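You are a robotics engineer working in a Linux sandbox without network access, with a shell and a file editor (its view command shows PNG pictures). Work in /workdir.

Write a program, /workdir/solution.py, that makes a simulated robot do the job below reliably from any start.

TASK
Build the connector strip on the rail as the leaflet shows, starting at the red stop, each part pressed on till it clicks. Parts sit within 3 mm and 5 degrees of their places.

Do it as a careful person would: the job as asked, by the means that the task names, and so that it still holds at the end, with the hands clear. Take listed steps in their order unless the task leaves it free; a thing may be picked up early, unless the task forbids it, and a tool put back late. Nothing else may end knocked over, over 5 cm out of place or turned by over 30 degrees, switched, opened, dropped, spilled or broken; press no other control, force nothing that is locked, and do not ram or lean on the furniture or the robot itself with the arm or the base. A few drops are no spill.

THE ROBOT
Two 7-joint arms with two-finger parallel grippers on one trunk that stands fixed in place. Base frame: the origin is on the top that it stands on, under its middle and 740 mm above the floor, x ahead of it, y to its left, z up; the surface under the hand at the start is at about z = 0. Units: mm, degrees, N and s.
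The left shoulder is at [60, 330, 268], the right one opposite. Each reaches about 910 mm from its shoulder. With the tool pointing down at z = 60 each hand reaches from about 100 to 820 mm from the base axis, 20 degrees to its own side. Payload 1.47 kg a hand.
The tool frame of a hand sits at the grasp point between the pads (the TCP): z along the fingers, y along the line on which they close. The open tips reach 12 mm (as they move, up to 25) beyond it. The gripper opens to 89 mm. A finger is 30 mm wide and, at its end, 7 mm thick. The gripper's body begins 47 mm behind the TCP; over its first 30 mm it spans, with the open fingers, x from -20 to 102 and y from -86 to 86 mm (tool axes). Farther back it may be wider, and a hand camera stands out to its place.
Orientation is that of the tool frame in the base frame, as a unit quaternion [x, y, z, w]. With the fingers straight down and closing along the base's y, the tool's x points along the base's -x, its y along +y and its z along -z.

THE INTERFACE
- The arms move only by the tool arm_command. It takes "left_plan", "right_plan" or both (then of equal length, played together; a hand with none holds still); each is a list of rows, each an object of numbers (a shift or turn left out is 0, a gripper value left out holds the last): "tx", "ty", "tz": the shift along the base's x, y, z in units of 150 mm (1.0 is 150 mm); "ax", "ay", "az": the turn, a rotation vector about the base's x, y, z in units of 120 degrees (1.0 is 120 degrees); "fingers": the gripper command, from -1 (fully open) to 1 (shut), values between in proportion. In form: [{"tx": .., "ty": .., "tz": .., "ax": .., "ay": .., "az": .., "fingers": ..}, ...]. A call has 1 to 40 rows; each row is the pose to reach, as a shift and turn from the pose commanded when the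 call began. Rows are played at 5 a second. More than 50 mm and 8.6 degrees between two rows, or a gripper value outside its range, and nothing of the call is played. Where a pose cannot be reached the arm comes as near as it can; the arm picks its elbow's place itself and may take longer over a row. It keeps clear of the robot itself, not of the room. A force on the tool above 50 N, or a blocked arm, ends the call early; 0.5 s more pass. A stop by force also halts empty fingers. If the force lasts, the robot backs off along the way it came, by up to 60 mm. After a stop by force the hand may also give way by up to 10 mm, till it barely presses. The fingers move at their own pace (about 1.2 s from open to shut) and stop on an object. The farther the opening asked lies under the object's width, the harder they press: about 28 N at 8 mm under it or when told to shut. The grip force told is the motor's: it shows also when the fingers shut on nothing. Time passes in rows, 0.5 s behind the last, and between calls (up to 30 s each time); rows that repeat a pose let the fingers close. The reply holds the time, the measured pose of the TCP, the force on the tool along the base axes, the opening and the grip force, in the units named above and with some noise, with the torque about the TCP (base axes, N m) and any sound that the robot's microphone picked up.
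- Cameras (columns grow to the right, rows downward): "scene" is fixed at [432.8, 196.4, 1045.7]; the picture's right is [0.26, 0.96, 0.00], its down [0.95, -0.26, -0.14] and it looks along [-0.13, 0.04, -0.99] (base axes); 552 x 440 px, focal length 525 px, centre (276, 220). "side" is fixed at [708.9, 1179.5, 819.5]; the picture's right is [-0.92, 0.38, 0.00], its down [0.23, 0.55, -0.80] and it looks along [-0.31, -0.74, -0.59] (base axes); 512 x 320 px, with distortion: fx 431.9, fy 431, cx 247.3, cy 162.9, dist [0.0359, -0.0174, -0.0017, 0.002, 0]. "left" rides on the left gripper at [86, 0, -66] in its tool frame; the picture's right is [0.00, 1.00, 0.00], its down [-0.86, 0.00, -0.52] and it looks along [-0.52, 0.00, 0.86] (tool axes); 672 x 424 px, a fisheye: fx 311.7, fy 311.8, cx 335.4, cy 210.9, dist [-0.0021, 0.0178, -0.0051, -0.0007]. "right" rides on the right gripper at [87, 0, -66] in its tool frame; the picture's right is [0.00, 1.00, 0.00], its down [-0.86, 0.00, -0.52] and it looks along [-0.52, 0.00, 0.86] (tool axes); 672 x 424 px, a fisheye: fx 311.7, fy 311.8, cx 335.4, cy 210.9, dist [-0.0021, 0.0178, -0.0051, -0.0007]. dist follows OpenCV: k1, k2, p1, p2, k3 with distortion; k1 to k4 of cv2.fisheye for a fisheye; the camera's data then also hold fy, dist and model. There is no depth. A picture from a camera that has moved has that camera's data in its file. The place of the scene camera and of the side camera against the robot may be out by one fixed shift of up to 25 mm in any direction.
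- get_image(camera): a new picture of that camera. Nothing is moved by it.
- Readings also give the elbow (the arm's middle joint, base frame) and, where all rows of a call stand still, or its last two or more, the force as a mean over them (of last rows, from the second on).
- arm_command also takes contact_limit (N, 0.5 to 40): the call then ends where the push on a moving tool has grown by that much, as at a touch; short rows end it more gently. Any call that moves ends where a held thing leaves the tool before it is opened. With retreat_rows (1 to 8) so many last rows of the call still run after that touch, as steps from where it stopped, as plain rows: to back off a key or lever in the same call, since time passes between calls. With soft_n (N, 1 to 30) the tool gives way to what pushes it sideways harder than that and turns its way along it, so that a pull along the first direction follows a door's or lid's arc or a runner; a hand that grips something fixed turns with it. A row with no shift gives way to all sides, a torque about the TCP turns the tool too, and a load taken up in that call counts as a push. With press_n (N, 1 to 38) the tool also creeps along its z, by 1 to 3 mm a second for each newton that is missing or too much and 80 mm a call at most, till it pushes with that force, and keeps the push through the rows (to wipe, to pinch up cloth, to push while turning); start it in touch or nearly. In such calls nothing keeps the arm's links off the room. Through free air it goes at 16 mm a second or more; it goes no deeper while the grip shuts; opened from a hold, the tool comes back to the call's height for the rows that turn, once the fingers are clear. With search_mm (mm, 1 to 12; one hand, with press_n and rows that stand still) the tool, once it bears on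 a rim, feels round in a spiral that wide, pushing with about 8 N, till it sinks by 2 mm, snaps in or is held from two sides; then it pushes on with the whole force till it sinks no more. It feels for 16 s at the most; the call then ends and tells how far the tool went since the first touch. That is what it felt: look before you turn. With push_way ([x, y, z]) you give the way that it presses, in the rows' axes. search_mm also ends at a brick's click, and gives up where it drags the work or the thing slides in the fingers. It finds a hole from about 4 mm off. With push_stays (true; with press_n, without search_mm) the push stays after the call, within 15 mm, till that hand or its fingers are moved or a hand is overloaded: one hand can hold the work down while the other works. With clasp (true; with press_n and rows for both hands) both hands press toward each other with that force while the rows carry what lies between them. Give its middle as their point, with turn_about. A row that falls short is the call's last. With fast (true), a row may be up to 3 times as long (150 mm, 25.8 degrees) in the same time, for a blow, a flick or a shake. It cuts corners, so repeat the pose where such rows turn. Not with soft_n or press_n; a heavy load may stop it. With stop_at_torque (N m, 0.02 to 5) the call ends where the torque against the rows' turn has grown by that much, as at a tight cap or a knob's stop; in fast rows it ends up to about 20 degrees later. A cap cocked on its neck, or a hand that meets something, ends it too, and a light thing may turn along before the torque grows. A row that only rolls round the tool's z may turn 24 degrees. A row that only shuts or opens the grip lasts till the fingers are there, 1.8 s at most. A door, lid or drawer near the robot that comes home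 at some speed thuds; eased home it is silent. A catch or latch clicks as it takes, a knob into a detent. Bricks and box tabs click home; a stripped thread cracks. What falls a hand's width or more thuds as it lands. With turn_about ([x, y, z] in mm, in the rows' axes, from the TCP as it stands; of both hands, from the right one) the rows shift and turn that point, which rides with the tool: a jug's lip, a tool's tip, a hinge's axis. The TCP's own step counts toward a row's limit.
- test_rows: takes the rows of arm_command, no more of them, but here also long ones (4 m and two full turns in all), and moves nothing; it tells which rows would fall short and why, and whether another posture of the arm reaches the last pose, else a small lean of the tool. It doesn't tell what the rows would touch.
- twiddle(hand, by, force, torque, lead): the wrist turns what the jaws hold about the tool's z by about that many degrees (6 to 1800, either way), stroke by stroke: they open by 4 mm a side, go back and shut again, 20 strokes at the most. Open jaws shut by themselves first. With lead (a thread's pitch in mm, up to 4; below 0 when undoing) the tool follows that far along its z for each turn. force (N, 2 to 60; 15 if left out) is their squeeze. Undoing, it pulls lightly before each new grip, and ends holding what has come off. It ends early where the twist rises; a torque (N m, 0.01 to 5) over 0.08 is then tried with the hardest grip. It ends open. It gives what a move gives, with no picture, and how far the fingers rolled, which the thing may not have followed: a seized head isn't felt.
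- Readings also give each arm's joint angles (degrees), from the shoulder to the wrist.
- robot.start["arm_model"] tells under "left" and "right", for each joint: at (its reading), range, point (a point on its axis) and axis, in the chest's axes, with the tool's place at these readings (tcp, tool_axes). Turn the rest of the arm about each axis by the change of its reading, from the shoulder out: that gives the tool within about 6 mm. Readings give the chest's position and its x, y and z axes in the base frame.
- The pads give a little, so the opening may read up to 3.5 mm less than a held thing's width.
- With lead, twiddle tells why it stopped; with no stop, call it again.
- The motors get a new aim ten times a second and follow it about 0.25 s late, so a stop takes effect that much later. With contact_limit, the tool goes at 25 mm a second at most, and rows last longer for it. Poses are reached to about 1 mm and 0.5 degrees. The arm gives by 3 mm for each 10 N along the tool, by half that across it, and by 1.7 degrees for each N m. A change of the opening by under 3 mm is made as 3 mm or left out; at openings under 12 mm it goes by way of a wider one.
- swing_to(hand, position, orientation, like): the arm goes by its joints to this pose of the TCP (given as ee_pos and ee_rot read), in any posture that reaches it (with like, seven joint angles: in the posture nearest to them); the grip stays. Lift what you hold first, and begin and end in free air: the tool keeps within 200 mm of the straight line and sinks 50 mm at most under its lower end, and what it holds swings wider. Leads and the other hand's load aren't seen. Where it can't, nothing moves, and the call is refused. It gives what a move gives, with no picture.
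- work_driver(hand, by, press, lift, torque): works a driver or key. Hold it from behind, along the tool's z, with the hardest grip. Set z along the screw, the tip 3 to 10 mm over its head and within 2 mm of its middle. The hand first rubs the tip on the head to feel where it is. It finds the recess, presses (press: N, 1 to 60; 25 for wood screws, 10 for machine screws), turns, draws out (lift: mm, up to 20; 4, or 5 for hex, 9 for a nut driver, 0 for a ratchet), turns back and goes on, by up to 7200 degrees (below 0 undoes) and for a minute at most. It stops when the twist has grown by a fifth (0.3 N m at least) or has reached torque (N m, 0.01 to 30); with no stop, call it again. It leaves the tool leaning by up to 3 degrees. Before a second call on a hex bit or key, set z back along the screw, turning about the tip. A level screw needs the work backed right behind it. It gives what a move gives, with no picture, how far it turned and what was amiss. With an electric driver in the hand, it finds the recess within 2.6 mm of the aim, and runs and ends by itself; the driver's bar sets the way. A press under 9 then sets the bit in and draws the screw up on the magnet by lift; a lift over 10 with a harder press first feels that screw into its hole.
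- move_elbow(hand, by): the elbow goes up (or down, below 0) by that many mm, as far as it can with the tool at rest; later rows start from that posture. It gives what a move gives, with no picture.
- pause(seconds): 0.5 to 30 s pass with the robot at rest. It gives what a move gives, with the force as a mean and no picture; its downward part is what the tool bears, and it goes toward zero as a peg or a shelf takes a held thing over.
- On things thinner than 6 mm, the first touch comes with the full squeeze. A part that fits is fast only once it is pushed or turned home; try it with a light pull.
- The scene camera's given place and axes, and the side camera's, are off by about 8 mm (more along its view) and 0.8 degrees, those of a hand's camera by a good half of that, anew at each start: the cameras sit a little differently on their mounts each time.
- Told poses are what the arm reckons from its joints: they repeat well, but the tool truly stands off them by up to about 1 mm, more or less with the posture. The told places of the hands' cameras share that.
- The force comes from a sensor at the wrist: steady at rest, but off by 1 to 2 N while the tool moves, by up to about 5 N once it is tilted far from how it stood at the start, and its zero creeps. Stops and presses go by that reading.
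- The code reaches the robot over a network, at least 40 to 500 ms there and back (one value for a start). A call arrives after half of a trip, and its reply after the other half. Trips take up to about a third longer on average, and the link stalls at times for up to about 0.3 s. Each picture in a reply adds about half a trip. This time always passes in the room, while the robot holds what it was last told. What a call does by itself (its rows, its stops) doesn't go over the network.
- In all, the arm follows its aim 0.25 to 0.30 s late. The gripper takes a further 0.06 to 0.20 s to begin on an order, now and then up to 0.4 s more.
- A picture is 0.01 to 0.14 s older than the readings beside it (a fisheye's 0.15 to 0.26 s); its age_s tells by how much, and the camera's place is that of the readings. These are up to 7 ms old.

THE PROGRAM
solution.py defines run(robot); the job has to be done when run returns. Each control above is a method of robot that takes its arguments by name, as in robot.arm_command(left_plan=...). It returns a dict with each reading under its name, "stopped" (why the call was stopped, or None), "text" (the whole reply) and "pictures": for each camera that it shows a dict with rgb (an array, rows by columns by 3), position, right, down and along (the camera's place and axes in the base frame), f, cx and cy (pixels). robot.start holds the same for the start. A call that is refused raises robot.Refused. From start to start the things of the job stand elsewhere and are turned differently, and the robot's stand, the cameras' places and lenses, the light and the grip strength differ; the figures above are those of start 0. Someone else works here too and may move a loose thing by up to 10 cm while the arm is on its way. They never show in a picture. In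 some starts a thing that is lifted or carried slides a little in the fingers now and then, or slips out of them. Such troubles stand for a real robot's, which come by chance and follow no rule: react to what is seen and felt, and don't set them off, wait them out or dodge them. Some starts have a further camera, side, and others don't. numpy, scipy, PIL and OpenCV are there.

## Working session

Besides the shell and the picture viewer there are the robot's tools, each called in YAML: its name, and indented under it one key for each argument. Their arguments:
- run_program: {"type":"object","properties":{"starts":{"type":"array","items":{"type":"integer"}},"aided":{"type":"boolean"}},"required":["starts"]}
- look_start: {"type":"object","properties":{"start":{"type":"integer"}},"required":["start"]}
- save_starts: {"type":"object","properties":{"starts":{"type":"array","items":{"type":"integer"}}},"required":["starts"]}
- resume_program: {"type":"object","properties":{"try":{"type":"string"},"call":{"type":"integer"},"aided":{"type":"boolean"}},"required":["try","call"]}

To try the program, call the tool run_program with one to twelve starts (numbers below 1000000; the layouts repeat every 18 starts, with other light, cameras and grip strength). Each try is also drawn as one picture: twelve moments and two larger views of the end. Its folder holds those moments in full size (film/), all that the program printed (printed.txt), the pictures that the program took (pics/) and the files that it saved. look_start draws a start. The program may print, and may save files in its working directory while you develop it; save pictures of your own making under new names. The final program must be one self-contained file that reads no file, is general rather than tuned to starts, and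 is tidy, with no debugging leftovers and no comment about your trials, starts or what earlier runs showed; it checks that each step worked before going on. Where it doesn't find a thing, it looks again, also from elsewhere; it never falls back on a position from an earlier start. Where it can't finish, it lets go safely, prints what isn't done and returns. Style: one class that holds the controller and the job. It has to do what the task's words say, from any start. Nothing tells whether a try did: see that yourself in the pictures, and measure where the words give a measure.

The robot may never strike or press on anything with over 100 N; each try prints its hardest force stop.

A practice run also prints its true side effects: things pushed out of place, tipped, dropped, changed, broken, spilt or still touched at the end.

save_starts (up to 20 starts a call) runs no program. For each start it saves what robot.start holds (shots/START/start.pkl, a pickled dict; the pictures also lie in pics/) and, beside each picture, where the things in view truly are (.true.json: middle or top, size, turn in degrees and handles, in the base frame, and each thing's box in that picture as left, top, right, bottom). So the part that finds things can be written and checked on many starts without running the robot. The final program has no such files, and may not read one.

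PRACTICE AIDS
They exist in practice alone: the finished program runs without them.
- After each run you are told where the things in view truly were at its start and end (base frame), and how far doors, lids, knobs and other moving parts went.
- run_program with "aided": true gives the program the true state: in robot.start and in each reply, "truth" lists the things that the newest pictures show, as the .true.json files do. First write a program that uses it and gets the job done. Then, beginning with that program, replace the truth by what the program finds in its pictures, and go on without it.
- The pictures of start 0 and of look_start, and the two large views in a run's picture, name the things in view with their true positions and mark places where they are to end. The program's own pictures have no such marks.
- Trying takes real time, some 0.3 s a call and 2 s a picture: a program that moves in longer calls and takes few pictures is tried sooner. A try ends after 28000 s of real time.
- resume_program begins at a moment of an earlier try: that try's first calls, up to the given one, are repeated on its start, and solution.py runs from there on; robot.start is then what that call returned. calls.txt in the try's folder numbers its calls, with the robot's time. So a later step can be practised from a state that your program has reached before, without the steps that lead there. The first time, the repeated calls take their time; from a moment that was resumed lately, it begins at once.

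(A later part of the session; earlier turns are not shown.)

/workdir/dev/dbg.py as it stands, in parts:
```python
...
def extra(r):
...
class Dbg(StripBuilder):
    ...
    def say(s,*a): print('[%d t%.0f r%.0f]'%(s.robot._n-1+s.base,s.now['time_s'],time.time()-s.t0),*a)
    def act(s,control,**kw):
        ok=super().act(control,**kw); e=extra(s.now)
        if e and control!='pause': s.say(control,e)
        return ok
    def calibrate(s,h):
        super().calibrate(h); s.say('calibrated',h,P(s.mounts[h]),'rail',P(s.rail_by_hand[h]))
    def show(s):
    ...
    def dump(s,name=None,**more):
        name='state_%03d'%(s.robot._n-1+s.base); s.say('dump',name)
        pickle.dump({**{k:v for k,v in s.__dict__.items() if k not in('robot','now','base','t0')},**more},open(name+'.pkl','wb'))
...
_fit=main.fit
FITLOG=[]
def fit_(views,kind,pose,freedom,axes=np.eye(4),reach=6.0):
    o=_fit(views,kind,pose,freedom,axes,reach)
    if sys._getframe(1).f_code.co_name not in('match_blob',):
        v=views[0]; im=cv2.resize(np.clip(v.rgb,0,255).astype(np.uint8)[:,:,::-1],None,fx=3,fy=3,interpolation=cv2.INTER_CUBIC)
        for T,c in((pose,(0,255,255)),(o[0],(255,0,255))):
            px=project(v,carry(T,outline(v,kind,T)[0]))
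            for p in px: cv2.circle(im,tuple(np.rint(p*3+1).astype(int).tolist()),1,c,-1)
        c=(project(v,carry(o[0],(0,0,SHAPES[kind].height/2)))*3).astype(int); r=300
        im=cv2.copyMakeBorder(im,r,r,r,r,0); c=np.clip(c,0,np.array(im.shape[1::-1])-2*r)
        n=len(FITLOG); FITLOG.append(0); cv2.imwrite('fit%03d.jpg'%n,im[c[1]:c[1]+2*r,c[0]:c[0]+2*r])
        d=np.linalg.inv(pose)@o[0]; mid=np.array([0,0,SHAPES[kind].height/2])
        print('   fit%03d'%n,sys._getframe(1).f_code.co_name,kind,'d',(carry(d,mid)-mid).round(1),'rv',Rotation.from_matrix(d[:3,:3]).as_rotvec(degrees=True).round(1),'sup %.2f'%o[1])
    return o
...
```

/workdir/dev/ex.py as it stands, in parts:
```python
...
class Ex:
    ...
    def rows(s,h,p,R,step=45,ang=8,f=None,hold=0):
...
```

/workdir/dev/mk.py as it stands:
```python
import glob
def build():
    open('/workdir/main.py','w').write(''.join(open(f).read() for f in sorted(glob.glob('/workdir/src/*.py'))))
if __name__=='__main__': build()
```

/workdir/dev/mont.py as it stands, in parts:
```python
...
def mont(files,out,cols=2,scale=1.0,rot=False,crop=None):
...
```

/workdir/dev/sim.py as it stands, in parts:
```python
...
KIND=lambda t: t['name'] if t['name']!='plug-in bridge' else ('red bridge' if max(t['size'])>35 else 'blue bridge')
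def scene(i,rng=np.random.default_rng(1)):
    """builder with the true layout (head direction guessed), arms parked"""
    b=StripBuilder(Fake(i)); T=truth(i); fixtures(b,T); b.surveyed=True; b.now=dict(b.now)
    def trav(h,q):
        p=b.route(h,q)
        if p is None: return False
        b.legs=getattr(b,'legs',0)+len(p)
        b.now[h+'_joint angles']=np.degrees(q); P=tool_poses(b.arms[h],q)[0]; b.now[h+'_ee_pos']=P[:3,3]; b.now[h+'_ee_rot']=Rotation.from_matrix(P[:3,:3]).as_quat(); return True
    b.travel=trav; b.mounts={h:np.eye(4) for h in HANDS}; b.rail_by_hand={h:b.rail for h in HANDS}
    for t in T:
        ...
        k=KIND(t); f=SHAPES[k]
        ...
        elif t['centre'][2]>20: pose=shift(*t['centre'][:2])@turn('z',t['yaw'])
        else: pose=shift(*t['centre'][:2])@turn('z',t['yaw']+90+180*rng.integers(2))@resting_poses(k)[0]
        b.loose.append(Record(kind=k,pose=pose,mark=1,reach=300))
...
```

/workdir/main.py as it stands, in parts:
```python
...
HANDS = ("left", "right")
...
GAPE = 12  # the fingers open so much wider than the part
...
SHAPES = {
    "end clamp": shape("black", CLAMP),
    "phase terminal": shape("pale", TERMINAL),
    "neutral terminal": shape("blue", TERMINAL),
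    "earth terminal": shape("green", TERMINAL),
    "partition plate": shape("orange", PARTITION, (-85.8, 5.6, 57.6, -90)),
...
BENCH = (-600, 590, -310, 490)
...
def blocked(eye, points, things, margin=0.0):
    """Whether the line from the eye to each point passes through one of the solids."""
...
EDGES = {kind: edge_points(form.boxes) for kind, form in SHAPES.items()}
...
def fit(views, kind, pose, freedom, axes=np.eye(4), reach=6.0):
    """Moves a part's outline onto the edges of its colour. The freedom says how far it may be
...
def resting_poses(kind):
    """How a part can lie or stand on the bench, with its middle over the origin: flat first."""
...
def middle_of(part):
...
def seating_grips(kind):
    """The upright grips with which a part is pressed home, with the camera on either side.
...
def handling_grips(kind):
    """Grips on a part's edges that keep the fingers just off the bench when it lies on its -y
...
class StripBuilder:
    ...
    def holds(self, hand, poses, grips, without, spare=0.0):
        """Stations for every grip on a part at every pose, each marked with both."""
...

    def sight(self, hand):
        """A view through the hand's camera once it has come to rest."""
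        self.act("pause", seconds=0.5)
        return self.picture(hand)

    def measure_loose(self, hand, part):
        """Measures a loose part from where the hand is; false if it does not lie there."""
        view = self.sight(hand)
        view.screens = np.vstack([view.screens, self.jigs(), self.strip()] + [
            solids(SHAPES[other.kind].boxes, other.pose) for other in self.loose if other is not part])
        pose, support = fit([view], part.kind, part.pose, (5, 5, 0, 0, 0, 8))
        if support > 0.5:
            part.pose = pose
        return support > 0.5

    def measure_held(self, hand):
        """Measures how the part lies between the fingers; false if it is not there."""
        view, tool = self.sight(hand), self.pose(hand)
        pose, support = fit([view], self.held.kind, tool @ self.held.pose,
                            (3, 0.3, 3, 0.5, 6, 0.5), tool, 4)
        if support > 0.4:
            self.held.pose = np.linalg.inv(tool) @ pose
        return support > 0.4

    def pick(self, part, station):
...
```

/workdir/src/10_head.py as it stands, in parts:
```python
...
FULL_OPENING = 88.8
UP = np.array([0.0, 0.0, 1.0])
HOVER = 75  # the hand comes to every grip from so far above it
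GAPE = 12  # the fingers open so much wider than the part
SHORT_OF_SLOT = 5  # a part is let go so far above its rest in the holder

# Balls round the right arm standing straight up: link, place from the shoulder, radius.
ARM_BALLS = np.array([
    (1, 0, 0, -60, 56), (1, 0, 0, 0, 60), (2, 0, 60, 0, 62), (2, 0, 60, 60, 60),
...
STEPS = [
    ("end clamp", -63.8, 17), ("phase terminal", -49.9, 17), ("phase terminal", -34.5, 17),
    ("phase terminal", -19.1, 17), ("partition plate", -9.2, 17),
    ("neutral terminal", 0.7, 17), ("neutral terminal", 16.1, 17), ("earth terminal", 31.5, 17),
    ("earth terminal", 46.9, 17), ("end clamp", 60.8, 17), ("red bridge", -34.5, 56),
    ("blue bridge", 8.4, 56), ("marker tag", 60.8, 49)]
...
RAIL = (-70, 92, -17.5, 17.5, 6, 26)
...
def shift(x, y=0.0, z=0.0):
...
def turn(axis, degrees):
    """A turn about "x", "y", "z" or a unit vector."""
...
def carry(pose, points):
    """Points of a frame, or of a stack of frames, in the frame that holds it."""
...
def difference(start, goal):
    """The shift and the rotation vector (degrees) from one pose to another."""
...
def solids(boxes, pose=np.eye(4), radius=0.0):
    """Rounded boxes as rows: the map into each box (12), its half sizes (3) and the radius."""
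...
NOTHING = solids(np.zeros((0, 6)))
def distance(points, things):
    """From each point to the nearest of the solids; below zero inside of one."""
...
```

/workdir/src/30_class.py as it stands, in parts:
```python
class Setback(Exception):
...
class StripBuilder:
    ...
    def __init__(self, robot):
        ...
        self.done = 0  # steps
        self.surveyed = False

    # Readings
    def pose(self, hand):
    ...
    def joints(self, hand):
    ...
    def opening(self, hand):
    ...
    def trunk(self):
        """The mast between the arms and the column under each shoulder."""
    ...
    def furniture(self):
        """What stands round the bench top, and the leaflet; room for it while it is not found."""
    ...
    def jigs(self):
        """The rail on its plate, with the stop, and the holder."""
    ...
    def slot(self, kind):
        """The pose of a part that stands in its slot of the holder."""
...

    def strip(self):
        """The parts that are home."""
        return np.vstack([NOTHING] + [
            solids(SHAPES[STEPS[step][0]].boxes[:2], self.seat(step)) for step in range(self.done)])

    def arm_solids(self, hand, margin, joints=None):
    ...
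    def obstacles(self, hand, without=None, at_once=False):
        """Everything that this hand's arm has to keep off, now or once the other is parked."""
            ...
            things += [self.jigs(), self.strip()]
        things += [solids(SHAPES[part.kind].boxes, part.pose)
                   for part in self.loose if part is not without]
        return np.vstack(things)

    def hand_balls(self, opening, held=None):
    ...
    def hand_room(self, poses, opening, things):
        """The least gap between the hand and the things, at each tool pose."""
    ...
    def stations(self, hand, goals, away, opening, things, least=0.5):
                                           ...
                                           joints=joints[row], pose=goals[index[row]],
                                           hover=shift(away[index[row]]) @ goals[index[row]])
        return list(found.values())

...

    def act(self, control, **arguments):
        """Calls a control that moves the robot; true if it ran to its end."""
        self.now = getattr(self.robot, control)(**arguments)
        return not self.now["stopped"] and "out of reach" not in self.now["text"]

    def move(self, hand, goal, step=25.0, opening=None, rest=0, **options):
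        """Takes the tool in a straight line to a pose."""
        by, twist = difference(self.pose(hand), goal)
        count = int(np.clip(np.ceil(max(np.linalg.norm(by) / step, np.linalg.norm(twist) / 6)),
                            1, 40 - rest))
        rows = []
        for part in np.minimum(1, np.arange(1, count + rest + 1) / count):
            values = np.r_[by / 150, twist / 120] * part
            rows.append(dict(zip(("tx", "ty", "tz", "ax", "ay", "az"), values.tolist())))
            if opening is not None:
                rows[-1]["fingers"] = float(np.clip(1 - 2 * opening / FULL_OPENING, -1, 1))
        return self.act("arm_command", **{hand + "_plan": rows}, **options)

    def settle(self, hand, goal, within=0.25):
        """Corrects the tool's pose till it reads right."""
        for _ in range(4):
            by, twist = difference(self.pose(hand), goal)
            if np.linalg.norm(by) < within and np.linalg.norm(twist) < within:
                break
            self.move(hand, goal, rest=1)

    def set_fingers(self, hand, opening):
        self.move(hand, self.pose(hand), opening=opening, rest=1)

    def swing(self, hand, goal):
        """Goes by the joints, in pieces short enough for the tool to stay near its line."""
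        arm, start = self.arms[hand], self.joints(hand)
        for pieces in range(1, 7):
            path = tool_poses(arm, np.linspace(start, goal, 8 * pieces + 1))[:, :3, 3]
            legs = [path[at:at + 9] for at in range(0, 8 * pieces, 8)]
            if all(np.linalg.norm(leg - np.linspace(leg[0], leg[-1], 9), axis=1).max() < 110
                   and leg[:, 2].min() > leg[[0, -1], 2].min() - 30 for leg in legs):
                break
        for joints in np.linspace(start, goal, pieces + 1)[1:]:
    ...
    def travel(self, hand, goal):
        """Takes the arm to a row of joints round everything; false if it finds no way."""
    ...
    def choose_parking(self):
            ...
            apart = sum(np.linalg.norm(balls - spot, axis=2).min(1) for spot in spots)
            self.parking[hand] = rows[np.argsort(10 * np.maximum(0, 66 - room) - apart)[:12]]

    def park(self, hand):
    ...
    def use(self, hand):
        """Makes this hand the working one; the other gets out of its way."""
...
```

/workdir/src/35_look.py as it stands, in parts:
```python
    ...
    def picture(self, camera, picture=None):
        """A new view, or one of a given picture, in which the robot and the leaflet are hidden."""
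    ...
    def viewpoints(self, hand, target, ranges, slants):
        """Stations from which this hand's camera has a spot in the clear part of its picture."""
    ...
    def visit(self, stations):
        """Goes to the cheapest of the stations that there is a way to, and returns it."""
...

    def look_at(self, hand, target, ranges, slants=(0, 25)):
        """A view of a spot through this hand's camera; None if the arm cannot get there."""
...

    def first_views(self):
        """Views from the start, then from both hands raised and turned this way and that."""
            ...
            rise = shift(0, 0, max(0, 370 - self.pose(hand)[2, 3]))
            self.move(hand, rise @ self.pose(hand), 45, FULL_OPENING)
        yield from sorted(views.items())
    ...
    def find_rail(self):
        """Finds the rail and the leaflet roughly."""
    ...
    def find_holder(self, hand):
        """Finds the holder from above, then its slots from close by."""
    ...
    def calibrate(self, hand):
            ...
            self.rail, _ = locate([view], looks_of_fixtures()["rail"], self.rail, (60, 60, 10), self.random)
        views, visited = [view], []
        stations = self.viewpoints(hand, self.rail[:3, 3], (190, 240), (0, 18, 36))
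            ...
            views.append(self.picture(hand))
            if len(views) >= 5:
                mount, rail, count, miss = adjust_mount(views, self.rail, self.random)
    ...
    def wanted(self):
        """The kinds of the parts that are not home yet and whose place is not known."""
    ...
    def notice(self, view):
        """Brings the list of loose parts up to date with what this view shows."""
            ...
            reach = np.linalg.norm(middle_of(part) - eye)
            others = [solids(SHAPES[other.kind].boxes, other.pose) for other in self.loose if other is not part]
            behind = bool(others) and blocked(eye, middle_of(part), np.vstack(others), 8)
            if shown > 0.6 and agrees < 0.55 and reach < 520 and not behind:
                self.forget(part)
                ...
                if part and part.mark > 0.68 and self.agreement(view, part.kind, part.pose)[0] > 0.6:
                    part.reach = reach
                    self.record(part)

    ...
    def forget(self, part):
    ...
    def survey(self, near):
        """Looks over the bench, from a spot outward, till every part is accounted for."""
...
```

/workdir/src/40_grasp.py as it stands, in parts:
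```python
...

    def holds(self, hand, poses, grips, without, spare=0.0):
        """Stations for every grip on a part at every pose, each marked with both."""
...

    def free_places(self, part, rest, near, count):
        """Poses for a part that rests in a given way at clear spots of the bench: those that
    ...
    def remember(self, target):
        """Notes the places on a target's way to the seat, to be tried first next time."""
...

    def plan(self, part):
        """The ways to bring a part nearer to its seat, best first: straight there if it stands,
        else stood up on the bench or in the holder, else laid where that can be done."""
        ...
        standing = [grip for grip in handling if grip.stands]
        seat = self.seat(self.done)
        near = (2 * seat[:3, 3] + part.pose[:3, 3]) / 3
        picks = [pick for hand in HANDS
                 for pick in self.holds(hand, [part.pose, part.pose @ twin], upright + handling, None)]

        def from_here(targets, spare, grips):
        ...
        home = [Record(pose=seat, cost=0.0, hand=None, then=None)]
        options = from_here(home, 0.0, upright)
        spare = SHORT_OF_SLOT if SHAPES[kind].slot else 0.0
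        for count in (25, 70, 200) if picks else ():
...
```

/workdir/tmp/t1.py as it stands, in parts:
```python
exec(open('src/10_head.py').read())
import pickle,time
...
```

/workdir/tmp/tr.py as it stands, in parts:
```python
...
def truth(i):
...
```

View /workdir/tmp/a.png

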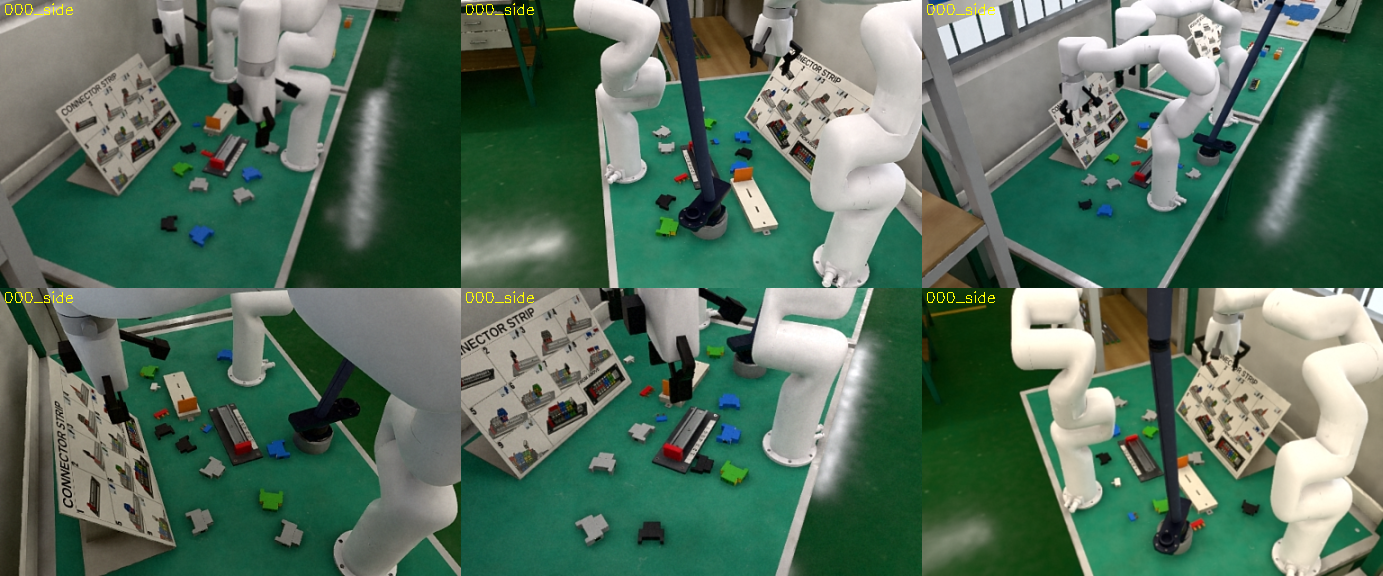

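```bash
cd /workdir && python - <<'E'
p='src/30_class.py'; s=open(p).read()
s=s.replace("""            self.parking[hand] = rows[np.argsort(10 * np.maximum(0, 66 - room) - apart)[:12]]
""","""            x, y, _ = carry(np.linalg.inv(self.rail), balls[:, -1]).T
            trespass = (y > BENCH[2] - 100) * np.maximum(0, np.abs(x) - BENCH[1] + 40)
            costs = 10 * np.maximum(0, 66 - room) + 3 * trespass - apart
            self.parking[hand] = rows[np.argsort(costs)[:12]]
""")
open(p,'w').write(s)
p='dev/sim.py'; s=open(p).read()
s=s.replace("""turn('z',t['yaw']+90+180*rng.integers(2))@resting_poses(k)[0]""","""turn('z',t['yaw']+90+(-90 if 'bridge' in k else 180 if k=='marker tag' else 0)+flip*rng.uniform(0,360))@resting_poses(k)[0]""")
s=s.replace("def scene(i,rng=np.random.default_rng(1)):","def scene(i,flip=0,rng=np.random.default_rng(1)):")
open(p,'w').write(s)
E
python dev/mk.py; python - <<'E'
import sys; sys.path[:0]=['/workdir/dev']
from sim import *
b=scene(1)
for p in b.loose: print(p.kind,middle_of(p).round(),p.pose[:3,2].round(2))
E
export OMP_NUM_THREADS=1; (timeout 570 python tmp/t7.py 0 2 3 4 7 9 10 15 16 > tmp/o0.txt 2>&1 &) ; timeout 570 python tmp/t7.py 1 6 11 14 5 8 12 13 17 > tmp/o1.txt 2>&1; sleep 5; grep -hE "layout|NOPLAN|STUCK|no way|time|Error|Setback|missing" tmp/o0.txt tmp/o1.txt | cut -c1-200
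```

```text
end clamp [ 380. -171.    6.] [ 0.17 -0.98  0.  ]
phase terminal [362. 132.   8.] [-1.   -0.05  0.  ]
phase terminal [288.   4.   8.] [-0.63  0.78  0.  ]
phase terminal [185. 231.   8.] [-0.72  0.69  0.  ]
partition plate [ 293. -215.   34.] [0. 0. 1.]
neutral terminal [  92. -445.    8.] [-0.48 -0.87  0.  ]
neutral terminal [105.   3.   8.] [ 0.98 -0.17  0.  ]
earth terminal [187. 138.   8.] [0.48 0.87 0.  ]
earth terminal [ 366. -446.    8.] [ 0.86 -0.52  0.  ]
end clamp [335. -99.   6.] [0.97 0.22 0.  ]
red bridge [ 369. -238.    4.] [ 0.29 -0.96  0.  ]
blue bridge [ 263. -142.    4.] [-0.62  0.79  0.  ]
marker tag [ 360. -365.    6.] [ 0.93 -0.37  0.  ]
layout 0 13
  time 14 legs 108 picks 29
layout 2 13
  time 22 legs 118 picks 34
layout 3 13
   red b [ 61. -61.] NOPLAN
  time 14 legs 106 picks 26
layout 4 12
  missing blue bridge
  time 15 legs 106 picks 27
layout 7 13
  time 27 legs 127 picks 34
layout 9 13
  time 16 legs 115 picks 27
layout 10 13
   marke [126.  38.] NOPLAN
  time 18 legs 92 picks 27
layout 15 13
  time 17 legs 91 picks 28
layout 16 13
   end c [ 135. -113.] (no way to pick) (no way to pick) STUCK
   blue  [250. 257.] NOPLAN
  time 14 legs 83 picks 23
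layout 1 13
   neutr [80.  7.] NOPLAN
  time 22 legs 120 picks 27
layout 6 13
   blue  [229. -54.] NOPLAN
  time 18 legs 120 picks 25
layout 11 13
  time 32 legs 130 picks 32
layout 14 13
   phase [289. 249.] | stand r 15>75 c10.5 0+3s (no way to pick) | seat r 0>0 c3.9 0+3s
   marke [ 256. -176.] NOPLAN
  time 31 legs 135 picks 26
layout 5 13
   earth [138. 234.] NOPLAN
  time 21 legs 113 picks 26
layout 8 13
  time 27 legs 115 picks 33
layout 12 13
   end c [253. 389.] | lay l 30>30 c21.9 1+0s | stand l 60>30 c17.5 0+0s (no way to pick) STUCK
   earth [ 52. 115.] (no way to put) (no way to put) | stand r 70>20 c6.8 1+9s | seat r 0>0 c1.9 0+0s
  time 33 legs 133 picks 30
layout 13 13
  time 25 legs 145 picks 30
layout 17 13
  time 32 legs 164 picks 31
```

```bash
cd /workdir && cat > tmp/t14.py <<'E'
import sys,time; sys.path[:0]=['dev']
from sim import *
for i in map(int,sys.argv[1:]):
    b=scene(i); allp=b.loose
    for part in allp:
        if part.kind=='partition plate': continue
        G=seating_grips(part.kind)+handling_grips(part.kind); n=[]
        for done,loose in ((0,[part]),(0,allp),(12,[part])):
            b.done=done; b.loose=loose
            n.append(sum(len(b.holds(h,[part.pose,part.pose@turn('z',180)],G,None)) for h in HANDS))
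        if min(n)<3:
            print(i,part.kind,middle_of(part).round(),'rail',carry(np.linalg.inv(b.rail),middle_of(part)).round(),'picks alone/crowd/strip',n,'jig gap %.1f'%distance(carry(part.pose,EDGES[part.kind][0]),b.jigs()).min())
E
export OMP_NUM_THREADS=1; (timeout 570 python tmp/t14.py 0 2 3 4 7 9 10 15 16 > tmp/o0.txt 2>&1 &) ; timeout 570 python tmp/t14.py 1 6 11 14 5 8 12 13 17 > tmp/o1.txt 2>&1; sleep 3; cat tmp/o0.txt tmp/o1.txt; python - <<'E'
import sys; sys.path[:0]=['/workdir/tmp']
from tr import truth
for i in range(18):
    for t in truth(i):
        if t['name']!='leaflet' and t['name']!='partition plate' and abs(t['tilt']-90)>2 and not (t['name']=='marker tag' and t['centre'][2]<6.5) : print(i,t['name'],t['centre'],t['size'],t['yaw'],t['tilt'])
E
```

```text
1 neutral terminal [105.   3.   8.] rail [-102.  -92.    8.] picks alone/crowd/strip [6, 6, 0] jig gap 19.2
6 blue bridge [242. -58.   4.] rail [-41.  44.   4.] picks alone/crowd/strip [8, 8, 0] jig gap -2.5
14 marker tag [ 241. -174.    6.] rail [75. 43.  6.] picks alone/crowd/strip [0, 0, 0] jig gap -2.8
5 earth terminal [138. 234.  26.] rail [-33. -60.  26.] picks alone/crowd/strip [4, 4, 0] jig gap -2.7
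4 plug-in bridge [387.0, 288.0, 7.0] [43.0, 8.0, 27.0] 98.0 105
5 earth terminal [138.0, 234.0, 26.0] [15.0, 54.0, 52.0] 174.0 0
6 plug-in bridge [242.0, -58.0, 8.0] [27.0, 8.0, 27.0] 74.0 109
8 earth terminal [69.0, 168.0, 26.0] [15.0, 54.0, 52.0] 3.0 0
10 marker tag [136.0, 49.0, 9.0] [11.0, 30.0, 30.0] -132.0 102
14 marker tag [241.0, -174.0, 9.0] [11.0, 30.0, 30.0] -7.0 104
15 earth terminal [128.0, -79.0, 26.0] [15.0, 54.0, 52.0] 62.0 0
15 plug-in bridge [157.0, 176.0, 7.0] [27.0, 8.0, 27.0] -160.0 105
16 plug-in bridge [237.0, 256.0, 7.0] [27.0, 8.0, 27.0] -87.0 105
```

```bash
cd /workdir && cat tmp/o0.txt; pgrep -f t14; export OMP_NUM_THREADS=1; python tmp/t14.py 3 10 16 4 15
```

```text
3 red bridge [ 70. -51.   4.] rail [337.  38.   4.] picks alone/crowd/strip [0, 0, 0] jig gap 19.4
9 red bridge [ 76. -57.   4.] rail [337.  47.   4.] picks alone/crowd/strip [2, 2, 2] jig gap 22.9
10 marker tag [136.  49.   6.] rail [120.  13.   6.] picks alone/crowd/strip [0, 0, 0] jig gap -2.8
16 blue bridge [237. 256.   4.] rail [  2. -61.   4.] picks alone/crowd/strip [0, 0, 0] jig gap -1.6
3 red bridge [ 70. -51.   4.] rail [337.  38.   4.] picks alone/crowd/strip [0, 0, 0] jig gap 19.4
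10 marker tag [136.  49.   6.] rail [120.  13.   6.] picks alone/crowd/strip [0, 0, 0] jig gap -2.8
16 blue bridge [237. 256.   4.] rail [  2. -61.   4.] picks alone/crowd/strip [0, 0, 0] jig gap -1.6
```

```bash
cd /workdir && cat > tmp/t15.py <<'E'
import sys,time; sys.path[:0]=['dev']
from sim import *
b=scene(int(sys.argv[1])); spot=np.array([float(sys.argv[2]),float(sys.argv[3]),8])
part=min(b.loose,key=lambda p:np.linalg.norm(middle_of(p)-spot)); print(part.kind,middle_of(part),part.pose[:3,2])
b.loose=[part]
for pose in (part.pose,part.pose@turn('z',180)):
  for g in handling_grips(part.kind):
    G=pose@g.tool; op=g.width+GAPE
    if G[2,2]>0: continue
    Z=np.array([shift(0,0,z)@G for z in(0,8,20,37,75)])
    r=[b.hand_room(Z,op,th) for th in (b.obstacles('left')[:1],b.trunk(),b.jigs(),solids(SHAPES[part.kind].boxes,part.pose))]
    if r[0].min()<0 or r[1][0]<-12: continue
    print('z%s x%s w%.0f bench %.1f trunk %s jig %.1f own %.1f'%(G[:3,2].round(1),G[:3,0].round(1),g.width,r[0].min(),r[1].round(),r[2].min(),r[3].min()))
E
python tmp/t15.py 3 70 -51; python -c "
import sys; sys.path[:0]=['dev']
from mont import mont
import glob
mont(['shots/3/pics/000_scene.png','shots/3/pics/000_side.png'],'tmp/a.png',2,1.2)"
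```

```text
red bridge [ 70. -51.   4.] [0.64 0.77 0.  ]
z[-0.6 -0.7 -0.3] x[-0.2 -0.3  0.9] w43 bench 2.2 trunk [ -0.   1.  -3. -17. -25.] jig -4.0 own 6.0
z[-0.6 -0.7 -0.3] x[-0.2 -0.3  0.9] w43 bench 5.2 trunk [  0.   1.  -6. -19. -25.] jig -1.0 own 6.0
z[-0.6 -0.7 -0.4] x[-0.3 -0.3  0.9] w43 bench 2.3 trunk [ -1.   1.  -9. -21. -25.] jig -1.7 own 6.0
z[-0.6 -0.7 -0.4] x[-0.3 -0.3  0.9] w43 bench 5.3 trunk [ -0.  -1. -11. -22. -25.] jig 1.3 own 6.0
z[-0.6 -0.7 -0.5] x[-0.3 -0.4  0.9] w43 bench 2.5 trunk [ -6.  -4. -14. -23. -25.] jig 0.4 own 6.0
z[-0.6 -0.7 -0.5] x[-0.3 -0.4  0.9] w43 bench 5.5 trunk [ -5.  -7. -15. -23. -25.] jig 3.2 own 6.0
z[-0.2  0.2 -1. ] x[ 0.7 -0.6 -0.3] w27 bench 2.4 trunk [ -0.   2.   2.  -0. -10.] jig 14.8 own 6.0
z[-0.2  0.2 -1. ] x[ 0.7 -0.6 -0.3] w27 bench 5.4 trunk [ -2.  -2.  -1.  -4. -12.] jig 19.2 own 6.0
z[-0.4  0.3 -0.9] x[ 0.7 -0.6 -0.5] w27 bench 2.3 trunk [ 13.  13.   9.   2. -11.] jig 14.1 own 6.0
z[-0.4  0.3 -0.9] x[ 0.7 -0.6 -0.5] w27 bench 5.3 trunk [ 12.  12.   7.   1. -12.] jig 16.3 own 6.0
z[-0.5  0.5 -0.7] x[-0.5  0.5  0.7] w27 bench 2.2 trunk [-9. -4.  6.  5. -9.] jig 8.7 own 6.0
z[-0.5  0.5 -0.7] x[-0.5  0.5  0.7] w27 bench 5.2 trunk [ -8.  -2.   8.   3. -10.] jig 11.3 own 6.0
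```

View /workdir/tmp/a.png

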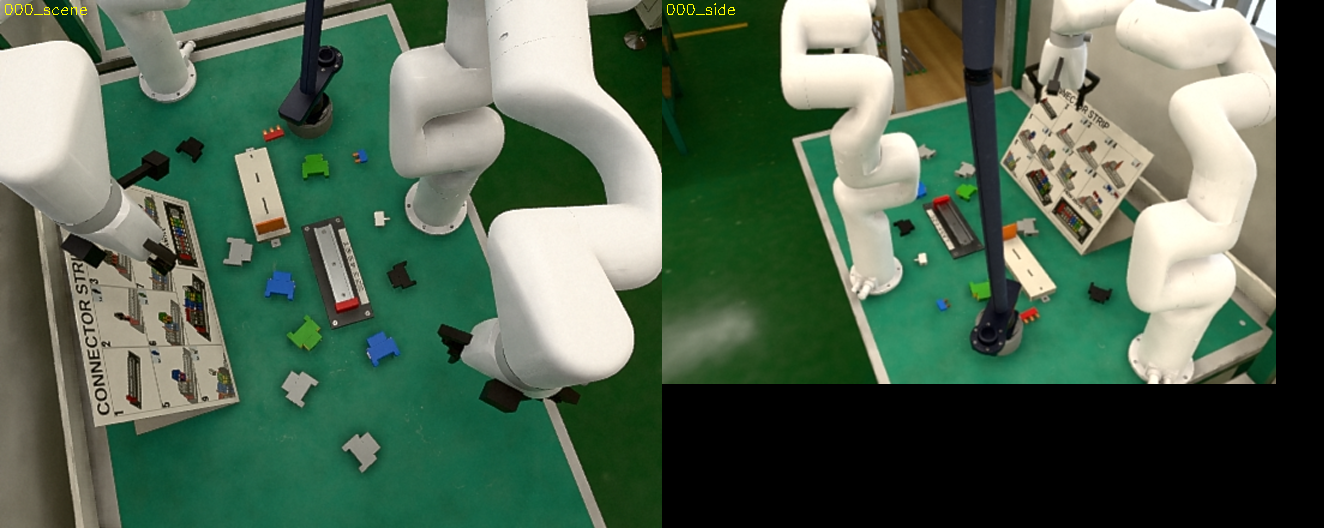

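```bash
cd /workdir && python - <<'E'
p='src/10_head.py'; s=open(p).read()
s=s.replace("""SHORT_OF_SLOT = 5  # a part is let go so far above its rest in the holder
""","""SHORT_OF_SLOT = 5  # a part is let go so far above its rest in the holder
STIFFNESS = 3.2  # N for each mm that the arm gives along the tool
HARDEST_PRESS = 46  # N
""")
open(p,'w').write(s)

p='src/30_class.py'; s=open(p).read()
old=s[s.index("    def act(self"):s.index("    def swing(self")]
new='''    def act(self, control, **arguments):
        """Calls a control that moves the robot; true if it ran to its end."""
        self.now = getattr(self.robot, control)(**arguments)
        self.clicked |= any(line.startswith("heard") and ("snap" in line or "click" in line)
                            for line in self.now["text"].splitlines())
        if self.held is not None and self.opening(self.working) < self.held.width - 5:
            self.held = None
            raise Setback("the part slipped out of the fingers")
        return not self.now["stopped"] and "out of reach" not in self.now["text"]

    def drive(self, hand, by, twist=np.zeros(3), step=25.0, opening=None, rest=0, **options):
        """Shifts and turns the tool's aim in a straight line."""
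        count = int(np.clip(np.ceil(max(np.linalg.norm(by) / step, np.linalg.norm(twist) / 6)),
                            1, 40 - rest))
        rows = []
        for part in np.minimum(1, np.arange(1, count + rest + 1) / count):
            values = np.r_[by / 150, twist / 120] * part
            rows.append(dict(zip(("tx", "ty", "tz", "ax", "ay", "az"), values.tolist())))
            if opening is not None:
                rows[-1]["fingers"] = float(np.clip(1 - 2 * opening / FULL_OPENING, -1, 1))
        return self.act("arm_command", **{hand + "_plan": rows}, **options)

    def move(self, hand, goal, step=25.0, **options):
        """Takes the tool in a straight line to a pose."""
        return self.drive(hand, *difference(self.pose(hand), goal), step, **options)

    def settle(self, hand, goal, within=0.35):
        """Corrects the tool's pose till it reads right."""
        for gain in (1, 0.8, 0.7, 0.6):
            by, twist = difference(self.pose(hand), goal)
            if np.linalg.norm(by * (1, 1, 0.4)) < within and np.linalg.norm(twist) < 1.5 * within:
                break
            self.drive(hand, gain * by, gain * twist, 10, rest=1)

    def set_fingers(self, hand, opening):
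        self.drive(hand, np.zeros(3), opening=opening, rest=1)

'''
s=s.replace(old,new)
s=s.replace("        self.surveyed = False\n","        self.surveyed = self.clicked = False\n")
s=s.replace('''    def strip(self):
        """The parts that are home."""
        return np.vstack([NOTHING] + [
            solids(SHAPES[STEPS[step][0]].boxes[:2], self.seat(step)) for step in range(self.done)])
''','''    def strip(self, first=0, last=None):
        """The parts that are home, or those of some steps."""
        return np.vstack([NOTHING] + [solids(SHAPES[STEPS[step][0]].boxes[:2], self.seat(step))
                                      for step in range(first, self.done if last is None else last)])

    def others(self, part):
        """The loose parts but one."""
        return np.vstack([NOTHING] + [solids(SHAPES[other.kind].boxes, other.pose)
                                      for other in self.loose if other is not part])
''')
s=s.replace('''        things += [solids(SHAPES[part.kind].boxes, part.pose)
                   for part in self.loose if part is not without]
        return np.vstack(things)
''','''        return np.vstack(things + [self.others(without)])
''')
s=s.replace("""                                           hover=shift(away[index[row]]) @ goals[index[row]])""","""                                           away=away[index[row]])""")
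open(p,'w').write(s)

p='src/35_look.py'; s=open(p).read()
s=s.replace("self.move(hand, rise @ self.pose(hand), 45, FULL_OPENING)","self.move(hand, rise @ self.pose(hand), 45, opening=FULL_OPENING)")
old=s[s.index("    def look_at(self"):s.index("    def first_views")]
new='''    def sight(self, hand):
        """A view through the hand's camera once it has come to rest."""
        self.act("pause", seconds=0.5)
        return self.picture(hand)

    def look_at(self, hand, target, ranges, slants=(0, 25)):
        """A view of a spot through this hand's camera; None if the arm cannot get there."""
        return self.visit(self.viewpoints(hand, target, ranges, slants)) and self.sight(hand)

    def views_around(self, hand, target, ranges, slants):
        """Views of a spot, each as unlike the ones before as is convenient."""
        stations, visited = self.viewpoints(hand, target, ranges, slants), []
        costs = [station.cost for station in stations]
        while True:
            for station, cost in zip(stations, costs):
                novelty = min([np.linalg.norm(station.eye - other.eye) / 50 + np.linalg.norm(
                    difference(station.pose, other.pose)[1]) / 30 for other in visited], default=0)
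                station.cost = 0.6 * cost - novelty + 0.3 * np.abs(station.joints - self.joints(hand)).max()
            visited.append(self.visit(stations))
            if visited[-1] is None:
                return
            yield self.sight(hand)

'''
s=s.replace(old,new)
old=s[s.index("        views, visited = [view], []"):s.index("            if len(views) >= 5:")]
new='''        views = [view]
        for view in itertools.islice(self.views_around(hand, self.rail[:3, 3], (190, 240), (0, 18, 36)), 10):
            views.append(view)
'''
s=s.replace(old,new)
s=s.replace("""            others = [solids(SHAPES[other.kind].boxes, other.pose) for other in self.loose if other is not part]
            behind = bool(others) and blocked(eye, middle_of(part), np.vstack(others), 8)
""","""            behind = blocked(eye, middle_of(part), self.others(part), 8)
""")
s=s.replace("""                    part.reach = reach
""","""                    part.reach, part.inspected = reach, False
""")
s+='''
    def screened(self, view, part):
        """The view, told what else may stand in front of a part."""
        view.screens = np.vstack([view.screens, self.jigs(), self.strip(), self.others(part)])
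        return view

    def may_lean(self, part):
        """Whether a part is so near something else that it may rest on it."""
        things = np.vstack([self.jigs(), self.strip(), self.trunk(), self.furniture(), self.others(part)])
        return not part.inspected and distance(carry(part.pose, EDGES[part.kind][0]), things).min() < 3

    def inspect(self, part):
        """Measures a part from several sides, in whatever way it leans."""
        part.inspected, sight = True, (middle_of(part), (165, 210), (0, 20, 40))
        for hand in sorted(HANDS, key=lambda hand: hand != self.working):
            if len(self.viewpoints(hand, *sight)) > 5:
                self.use(hand)
                views = [self.screened(view, part)
                         for view in itertools.islice(self.views_around(hand, *sight), 3)]
                middle, axes = middle_of(part), ((1, 0, 0), (0, 1, 0))
                guesses = [part.pose] + [shift(middle + 3 * UP) @ turn(axis, lean) @ shift(-middle) @ part.pose
                                         for axis in axes for lean in (-15, 15)]
                pose, support = max((fit(views, part.kind, guess, (5, 5, 5, 15, 15, 10)) for guess in guesses),
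                                    key=lambda result: result[1])
                if support > 0.45:
                    part.pose = pose
                return
'''
open(p,'w').write(s)

p='src/40_grasp.py'; s=open(p).read()
old=s[s.index("    def holds("):s.index("    def free_places")]
new='''    def holds(self, hand, poses, grips, without, spare=0.0, slanting=False):
        """Stations for every grip on a part at every pose, each marked with both. The hand
        comes from straight above or, slanting, along its fingers."""
        things, found = self.obstacles(hand, without), []
        for width in {grip.width for grip in grips} if poses else ():
            pairs = [(pose, grip) for pose in poses for grip in grips if grip.width == width]
            goals = np.array([shift(UP * spare) @ pose @ grip.tool for pose, grip in pairs])
            away = (0.3 * UP - 0.75 * goals[:, :3, 2] if slanting else UP) * HOVER
            for station in self.stations(hand, goals, away, width + GAPE, things):
                station.place, station.grip = pairs[station.index]
                station.spare = spare
                station.cost += station.grip.cost + 0.5 * slanting
                found.append(station)
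        return found

    def picks(self, part, grips):
        """All the ways in which a hand can take a part where it is."""
        found = []
        for hand, slanting in itertools.product(HANDS, (False, True)):
            left = [grip for grip in grips if not any(p.hand == hand and p.grip is grip for p in found)]
            found += self.holds(hand, [part.pose, part.pose @ turn("z", 180)], left, None, 0.0, slanting)
        return found

'''
s=s.replace(old,new)
s=s.replace('''    def plan(self, part):
''','''    def plan(self, part, step):
''')
s=s.replace("""        seat = self.seat(self.done)
""","""        seat = self.seat(step)
""")
s=s.replace("""        picks = [pick for hand in HANDS
                 for pick in self.holds(hand, [part.pose, part.pose @ twin], upright + handling, None)]
""","""        picks = self.picks(part, upright + handling)
""")
s=s.replace("        options = from_here(home, 0.0, upright)\n","        options = from_here(home, 0.0, upright) if step == self.done else []\n")
open(p,'w').write(s)
E
cat > src/50_handle.py <<'E'

    # Handling

    def measure_loose(self, hand, part):
        """Measures a loose part from where the hand is."""
        view = self.screened(self.sight(hand), part)
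        pose, support = fit([view], part.kind, part.pose, (5, 5, 0, 0, 0, 8))
        if support < 0.5:
            self.forget(part)
            self.notice(view)
            raise Setback("the part is not where it was")
        part.pose = pose

    def measure_held(self, hand):
        """Measures how the part lies between the fingers."""
        view, tool = self.sight(hand), self.pose(hand)
        pose, support = fit([view], self.held.kind, tool @ self.held.pose,
                            (3, 0.3, 3, 0.5, 6, 0.5), tool, 4)
        if support > 0.4:
            self.held.pose = np.linalg.inv(tool) @ pose

    def pick(self, part, station):
        """Takes up a loose part with the station's grip; false if there is no way to it."""
        hand, grip = station.hand, station.grip
        self.use(hand)
        self.set_fingers(hand, grip.width + GAPE)
        if not self.travel(hand, station.joints):
            return False
        part.pose = station.place
        self.measure_loose(hand, part)
        self.move(hand, shift(0.5 * station.away) @ part.pose @ grip.tool)
        self.measure_loose(hand, part)
        goal = part.pose @ grip.tool
        self.settle(hand, shift(0.5 * station.away) @ goal, 0.7)
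        if not self.move(hand, goal, 5, rest=1, contact_limit=6):
            raise Setback("the fingers touched something on their way down")
        self.settle(hand, goal, 0.6)
        self.set_fingers(hand, 0)
        self.forget(part)
        if not -4.5 < self.opening(hand) - grip.width < 2:
            self.set_fingers(hand, max(grip.width, self.opening(hand)) + GAPE)
            raise Setback("the fingers missed the part")
        self.held = Record(kind=part.kind, width=grip.width, pose=np.linalg.inv(self.pose(hand)) @ part.pose)
        self.drive(hand, station.away, step=12)
        self.measure_held(hand)
        return True

    def let_go(self, hand):
        """Opens the fingers and lifts them clear."""
        width, self.held = self.held.width, None
        self.set_fingers(hand, width + GAPE)
        self.drive(hand, UP * HOVER, step=15)

    def tips(self, hand):
        """The pose of the held part."""
        return self.pose(hand) @ self.held.pose

    def holding_at(self, place):
        """The tool pose that has the held part at a pose."""
        return place @ np.linalg.inv(self.held.pose)

    def put(self, station):
        """Sets the held part down on the bench or lets it drop into the holder."""
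        hand, place = station.hand, station.place
        self.measure_held(hand)
        if station.spare:
            self.enter_slot(hand, place, station.spare)
        else:
            self.move(hand, shift(UP * 15) @ self.holding_at(place), 20)
            self.settle(hand, shift(UP * 15) @ self.holding_at(place), 1)
            self.move(hand, shift(UP * -1.5) @ self.holding_at(place), 1.5, contact_limit=4)
            if self.tips(hand)[2, 3] > place[2, 3] + 4:
                raise Setback("the part touched something on its way down")
        self.loose.append(Record(kind=self.held.kind, pose=place, mark=1.0, reach=150.0, inspected=True))
        self.let_go(hand)

    def enter_slot(self, hand, place, spare):
        """Lowers the held part's pins into their slots, feeling round for them if need be."""
        self.move(hand, shift(UP * 24) @ self.holding_at(place), 15)
        self.measure_held(hand)
        rings = [(0, 0)] + [(radius, angle) for radius, count in ((1.2, 6), (2.3, 10))
                            for angle in np.linspace(0, 360, count, endpoint=False)]
        for radius, angle in rings:
            aim = self.holding_at(place @ turn("z", angle) @ shift(radius) @ turn("z", -angle))
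            self.settle(hand, shift(UP * 14.5) @ aim, 0.3)
            self.drive(hand, UP * (spare - 14.5), step=1.2, rest=1, contact_limit=5)
            if self.tips(hand)[2, 3] < place[2, 3] + 9:
                return
            self.move(hand, shift(UP * 14.5) @ aim, 3)
        raise Setback("the pins did not find their slots")

    def enter_rail(self, hand, place):
        """Lowers the held part beside its neighbour till its feet straddle the rail."""
        along, across = self.rail[:3, 0], self.rail[:3, 1]
        above = shift(UP * 65 + along * 3.5) @ self.holding_at(place)
        self.settle(hand, above, 0.8)
        if not self.drive(hand, UP * -51, step=5, contact_limit=7):
            raise Setback("the part touched something on its way down")
        aside = 0.0
        for _ in range(6):
            aim = shift(along * 1.2 + across * aside) @ self.holding_at(place)
            self.settle(hand, shift(UP * 12) @ aim, 0.3)
            self.drive(hand, UP * -8, step=1.5, rest=2)
            offset = self.tips(hand)[:3, 3] - place[:3, 3]
            if offset[2] < 6:
                return self.drive(hand, -along * (offset @ along), rest=1)
            force, torque = self.force(hand), np.array(self.now[hand + "_torque"]) * 1000
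            lever = self.pose(hand)[2, 3] - self.tips(hand)[2, 3]
            aside += 1.1 * np.sign(torque @ along - lever * (force @ across))
            self.drive(hand, UP * 8, step=3)
        raise Setback("the feet did not go over the rail")

    def press(self, hand):
        """Presses down by steps till a click is heard, and eases off; true if there was one."""
        for _ in range(10):
            load = self.force(hand)[2]
            if self.clicked or load > HARDEST_PRESS - 3:
                break
            self.drive(hand, -UP * min(3.0, (HARDEST_PRESS - load) / STIFFNESS), step=1, rest=2)
        self.drive(hand, UP * max(0.0, self.force(hand)[2] - 2) / STIFFNESS, step=4, rest=2)
        return self.clicked

    def fasten(self, station):
        """Presses the held part home and lets go of it."""
        hand, place = station.hand, self.seat(self.done)
        place = max((place, place @ turn("z", 180)), key=lambda pose: pose[:3, 0] @ station.place[:3, 0])
        self.measure_held(hand)
        self.clicked = False
        if place[2, 3] > RAIL[5]:
            self.enter_slot(hand, place, 5)
        else:
            self.enter_rail(hand, place)
        if not self.press(hand):
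            raise Setback("the part did not click")
        self.done += 1
        self.let_go(hand)

    # The job

    def carry_out(self, part, options):
        """Does the best of the planned transfers that the arm has a way to."""
        for option in options[:5]:
            if self.pick(part, option.pick):
                put = option.put
                self.remember(put.target)
                if not self.travel(put.hand, put.joints):
                    raise Setback("no way to the part's next place")
                return self.put(put) if put.target.then else self.fasten(put)
        raise Setback("no way to the part")

    def step_of(self, kind):
        """The last step that takes a part of this kind."""
        return max(step for step, (other, _, _) in enumerate(STEPS) if other == kind)

    def clear_tight_spots(self):
        """Moves the parts that the growing strip would shut in."""
        for part in list(self.loose):
            if self.may_lean(part):
                self.inspect(part)
            step = self.step_of(part.kind)
            strip = self.strip(0, step)
            picks = self.picks(part, seating_grips(part.kind) + handling_grips(part.kind))
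            free = [pick for pick in picks if self.hand_room(
                np.array([shift(pick.away * share) @ pick.pose for share in (0, 0.25, 0.5, 1)]),
                pick.grip.width + GAPE, strip).min() > 4]
            if picks and not free:
                self.carry_out(part, self.plan(part, step))

    def advance(self):
        """Brings a part of the next step's kind one transfer nearer to its seat."""
        kind, seat = STEPS[self.done][0], self.seat(self.done)
        parts = sorted((part for part in self.loose if part.kind == kind), key=lambda part: (
            part.reach > 150, np.linalg.norm(middle_of(part) - seat[:3, 3])))
        if not parts:
            raise Setback(f"no {kind} was found")
        for part in parts:
            if self.may_lean(part):
                self.inspect(part)
            options = self.plan(part, self.done)
            if options:
                return self.carry_out(part, options)
        raise Setback(f"the {kind} cannot be reached")

    def prepare(self):
        """Finds the fixtures and the parts."""
        self.find_rail()
        hand = max(HANDS, key=lambda hand: len(self.viewpoints(hand, carry(self.rail, (80, 40, 0)), (240,), (0, 25))))
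        self.use(hand)
        views = self.find_holder(hand)
        kind = "partition plate"
        self.loose.append(Record(kind=kind, pose=self.slot(kind), mark=1.0, reach=100.0, inspected=True))
        for view in views:
            self.notice(view)
        self.survey(self.rail[:3, 3])
E
python dev/mk.py
python - <<'E'
p='/workdir/dev/dbg.py'; s=open(p).read()
s=s.replace("""        ok=super().act(control,**kw); e=extra(s.now)
        if e and control!='pause': s.say(control,e)
        return ok
""","""        try: return super().act(control,**kw)
        finally:
            e=[l[:110] for l in extra(s.now) if 'changed by as much' not in l]
            if e: s.say(control,e)
    def st(s,h,tag=''):
        Ri=np.linalg.inv(s.rail); p=Ri@s.pose(h)@(s.held.pose if s.held else np.eye(4))
        s.say(tag,'at',p[:3,3].round(1),'F',(Ri[:3,:3]@s.force(h)).round(1),'T',(Ri[:3,:3]@np.array(s.now[h+'_torque'])).round(2))
    def drive(s,h,*a,**k):
        r=super().drive(h,*a,**k); f=sys._getframe(1).f_code.co_name
        if f in s.TRACE: s.st(h,'   '+f)
        return r
    TRACE=('press','enter_rail','enter_slot')
    def carry_out(s,part,options):
        s.dump()
        if options:
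            o=options[0]; t=o.put.target; tl=lambda G:np.degrees(np.arccos(np.clip(-G[2,2],-1,1)))
            s.say('STEP',s.done,part.kind,'seat' if t.then is None else 'stand' if t.then.then is None else 'lay',o.pick.hand,'%.0f>%.0f'%(tl(o.pick.pose),tl(o.put.pose)),middle_of(part).round(),o.put.place[:3,3].round())
        return super().carry_out(part,options)
    def inspect(s,part):
        super().inspect(part); s.say('inspected',part.kind,middle_of(part).round(1),'n',part.pose[:3,1].round(2))
""")
s=s.replace("s.say('dump',name)","pass")
s=s.replace("""        print('   fit%03d'%n,""","""        if o[1]<0.7 or np.linalg.norm(carry(d,mid)-mid)>1.5 or VERB: print('   fit%03d'%n,""")
s=s.replace("FITLOG=[]","FITLOG=[]; VERB=0")
open(p,'w').write(s)
E
cat > solution.py <<'E'
import sys; sys.path.insert(0,'/workdir/dev')
from dbg import *
def run(robot):
    b=Dbg(robot); b.prepare(); b.show(); b.say(b.wanted()); b.clear_tight_spots()
    while b.done<13: b.advance()
E
```

```text
(no output)
```

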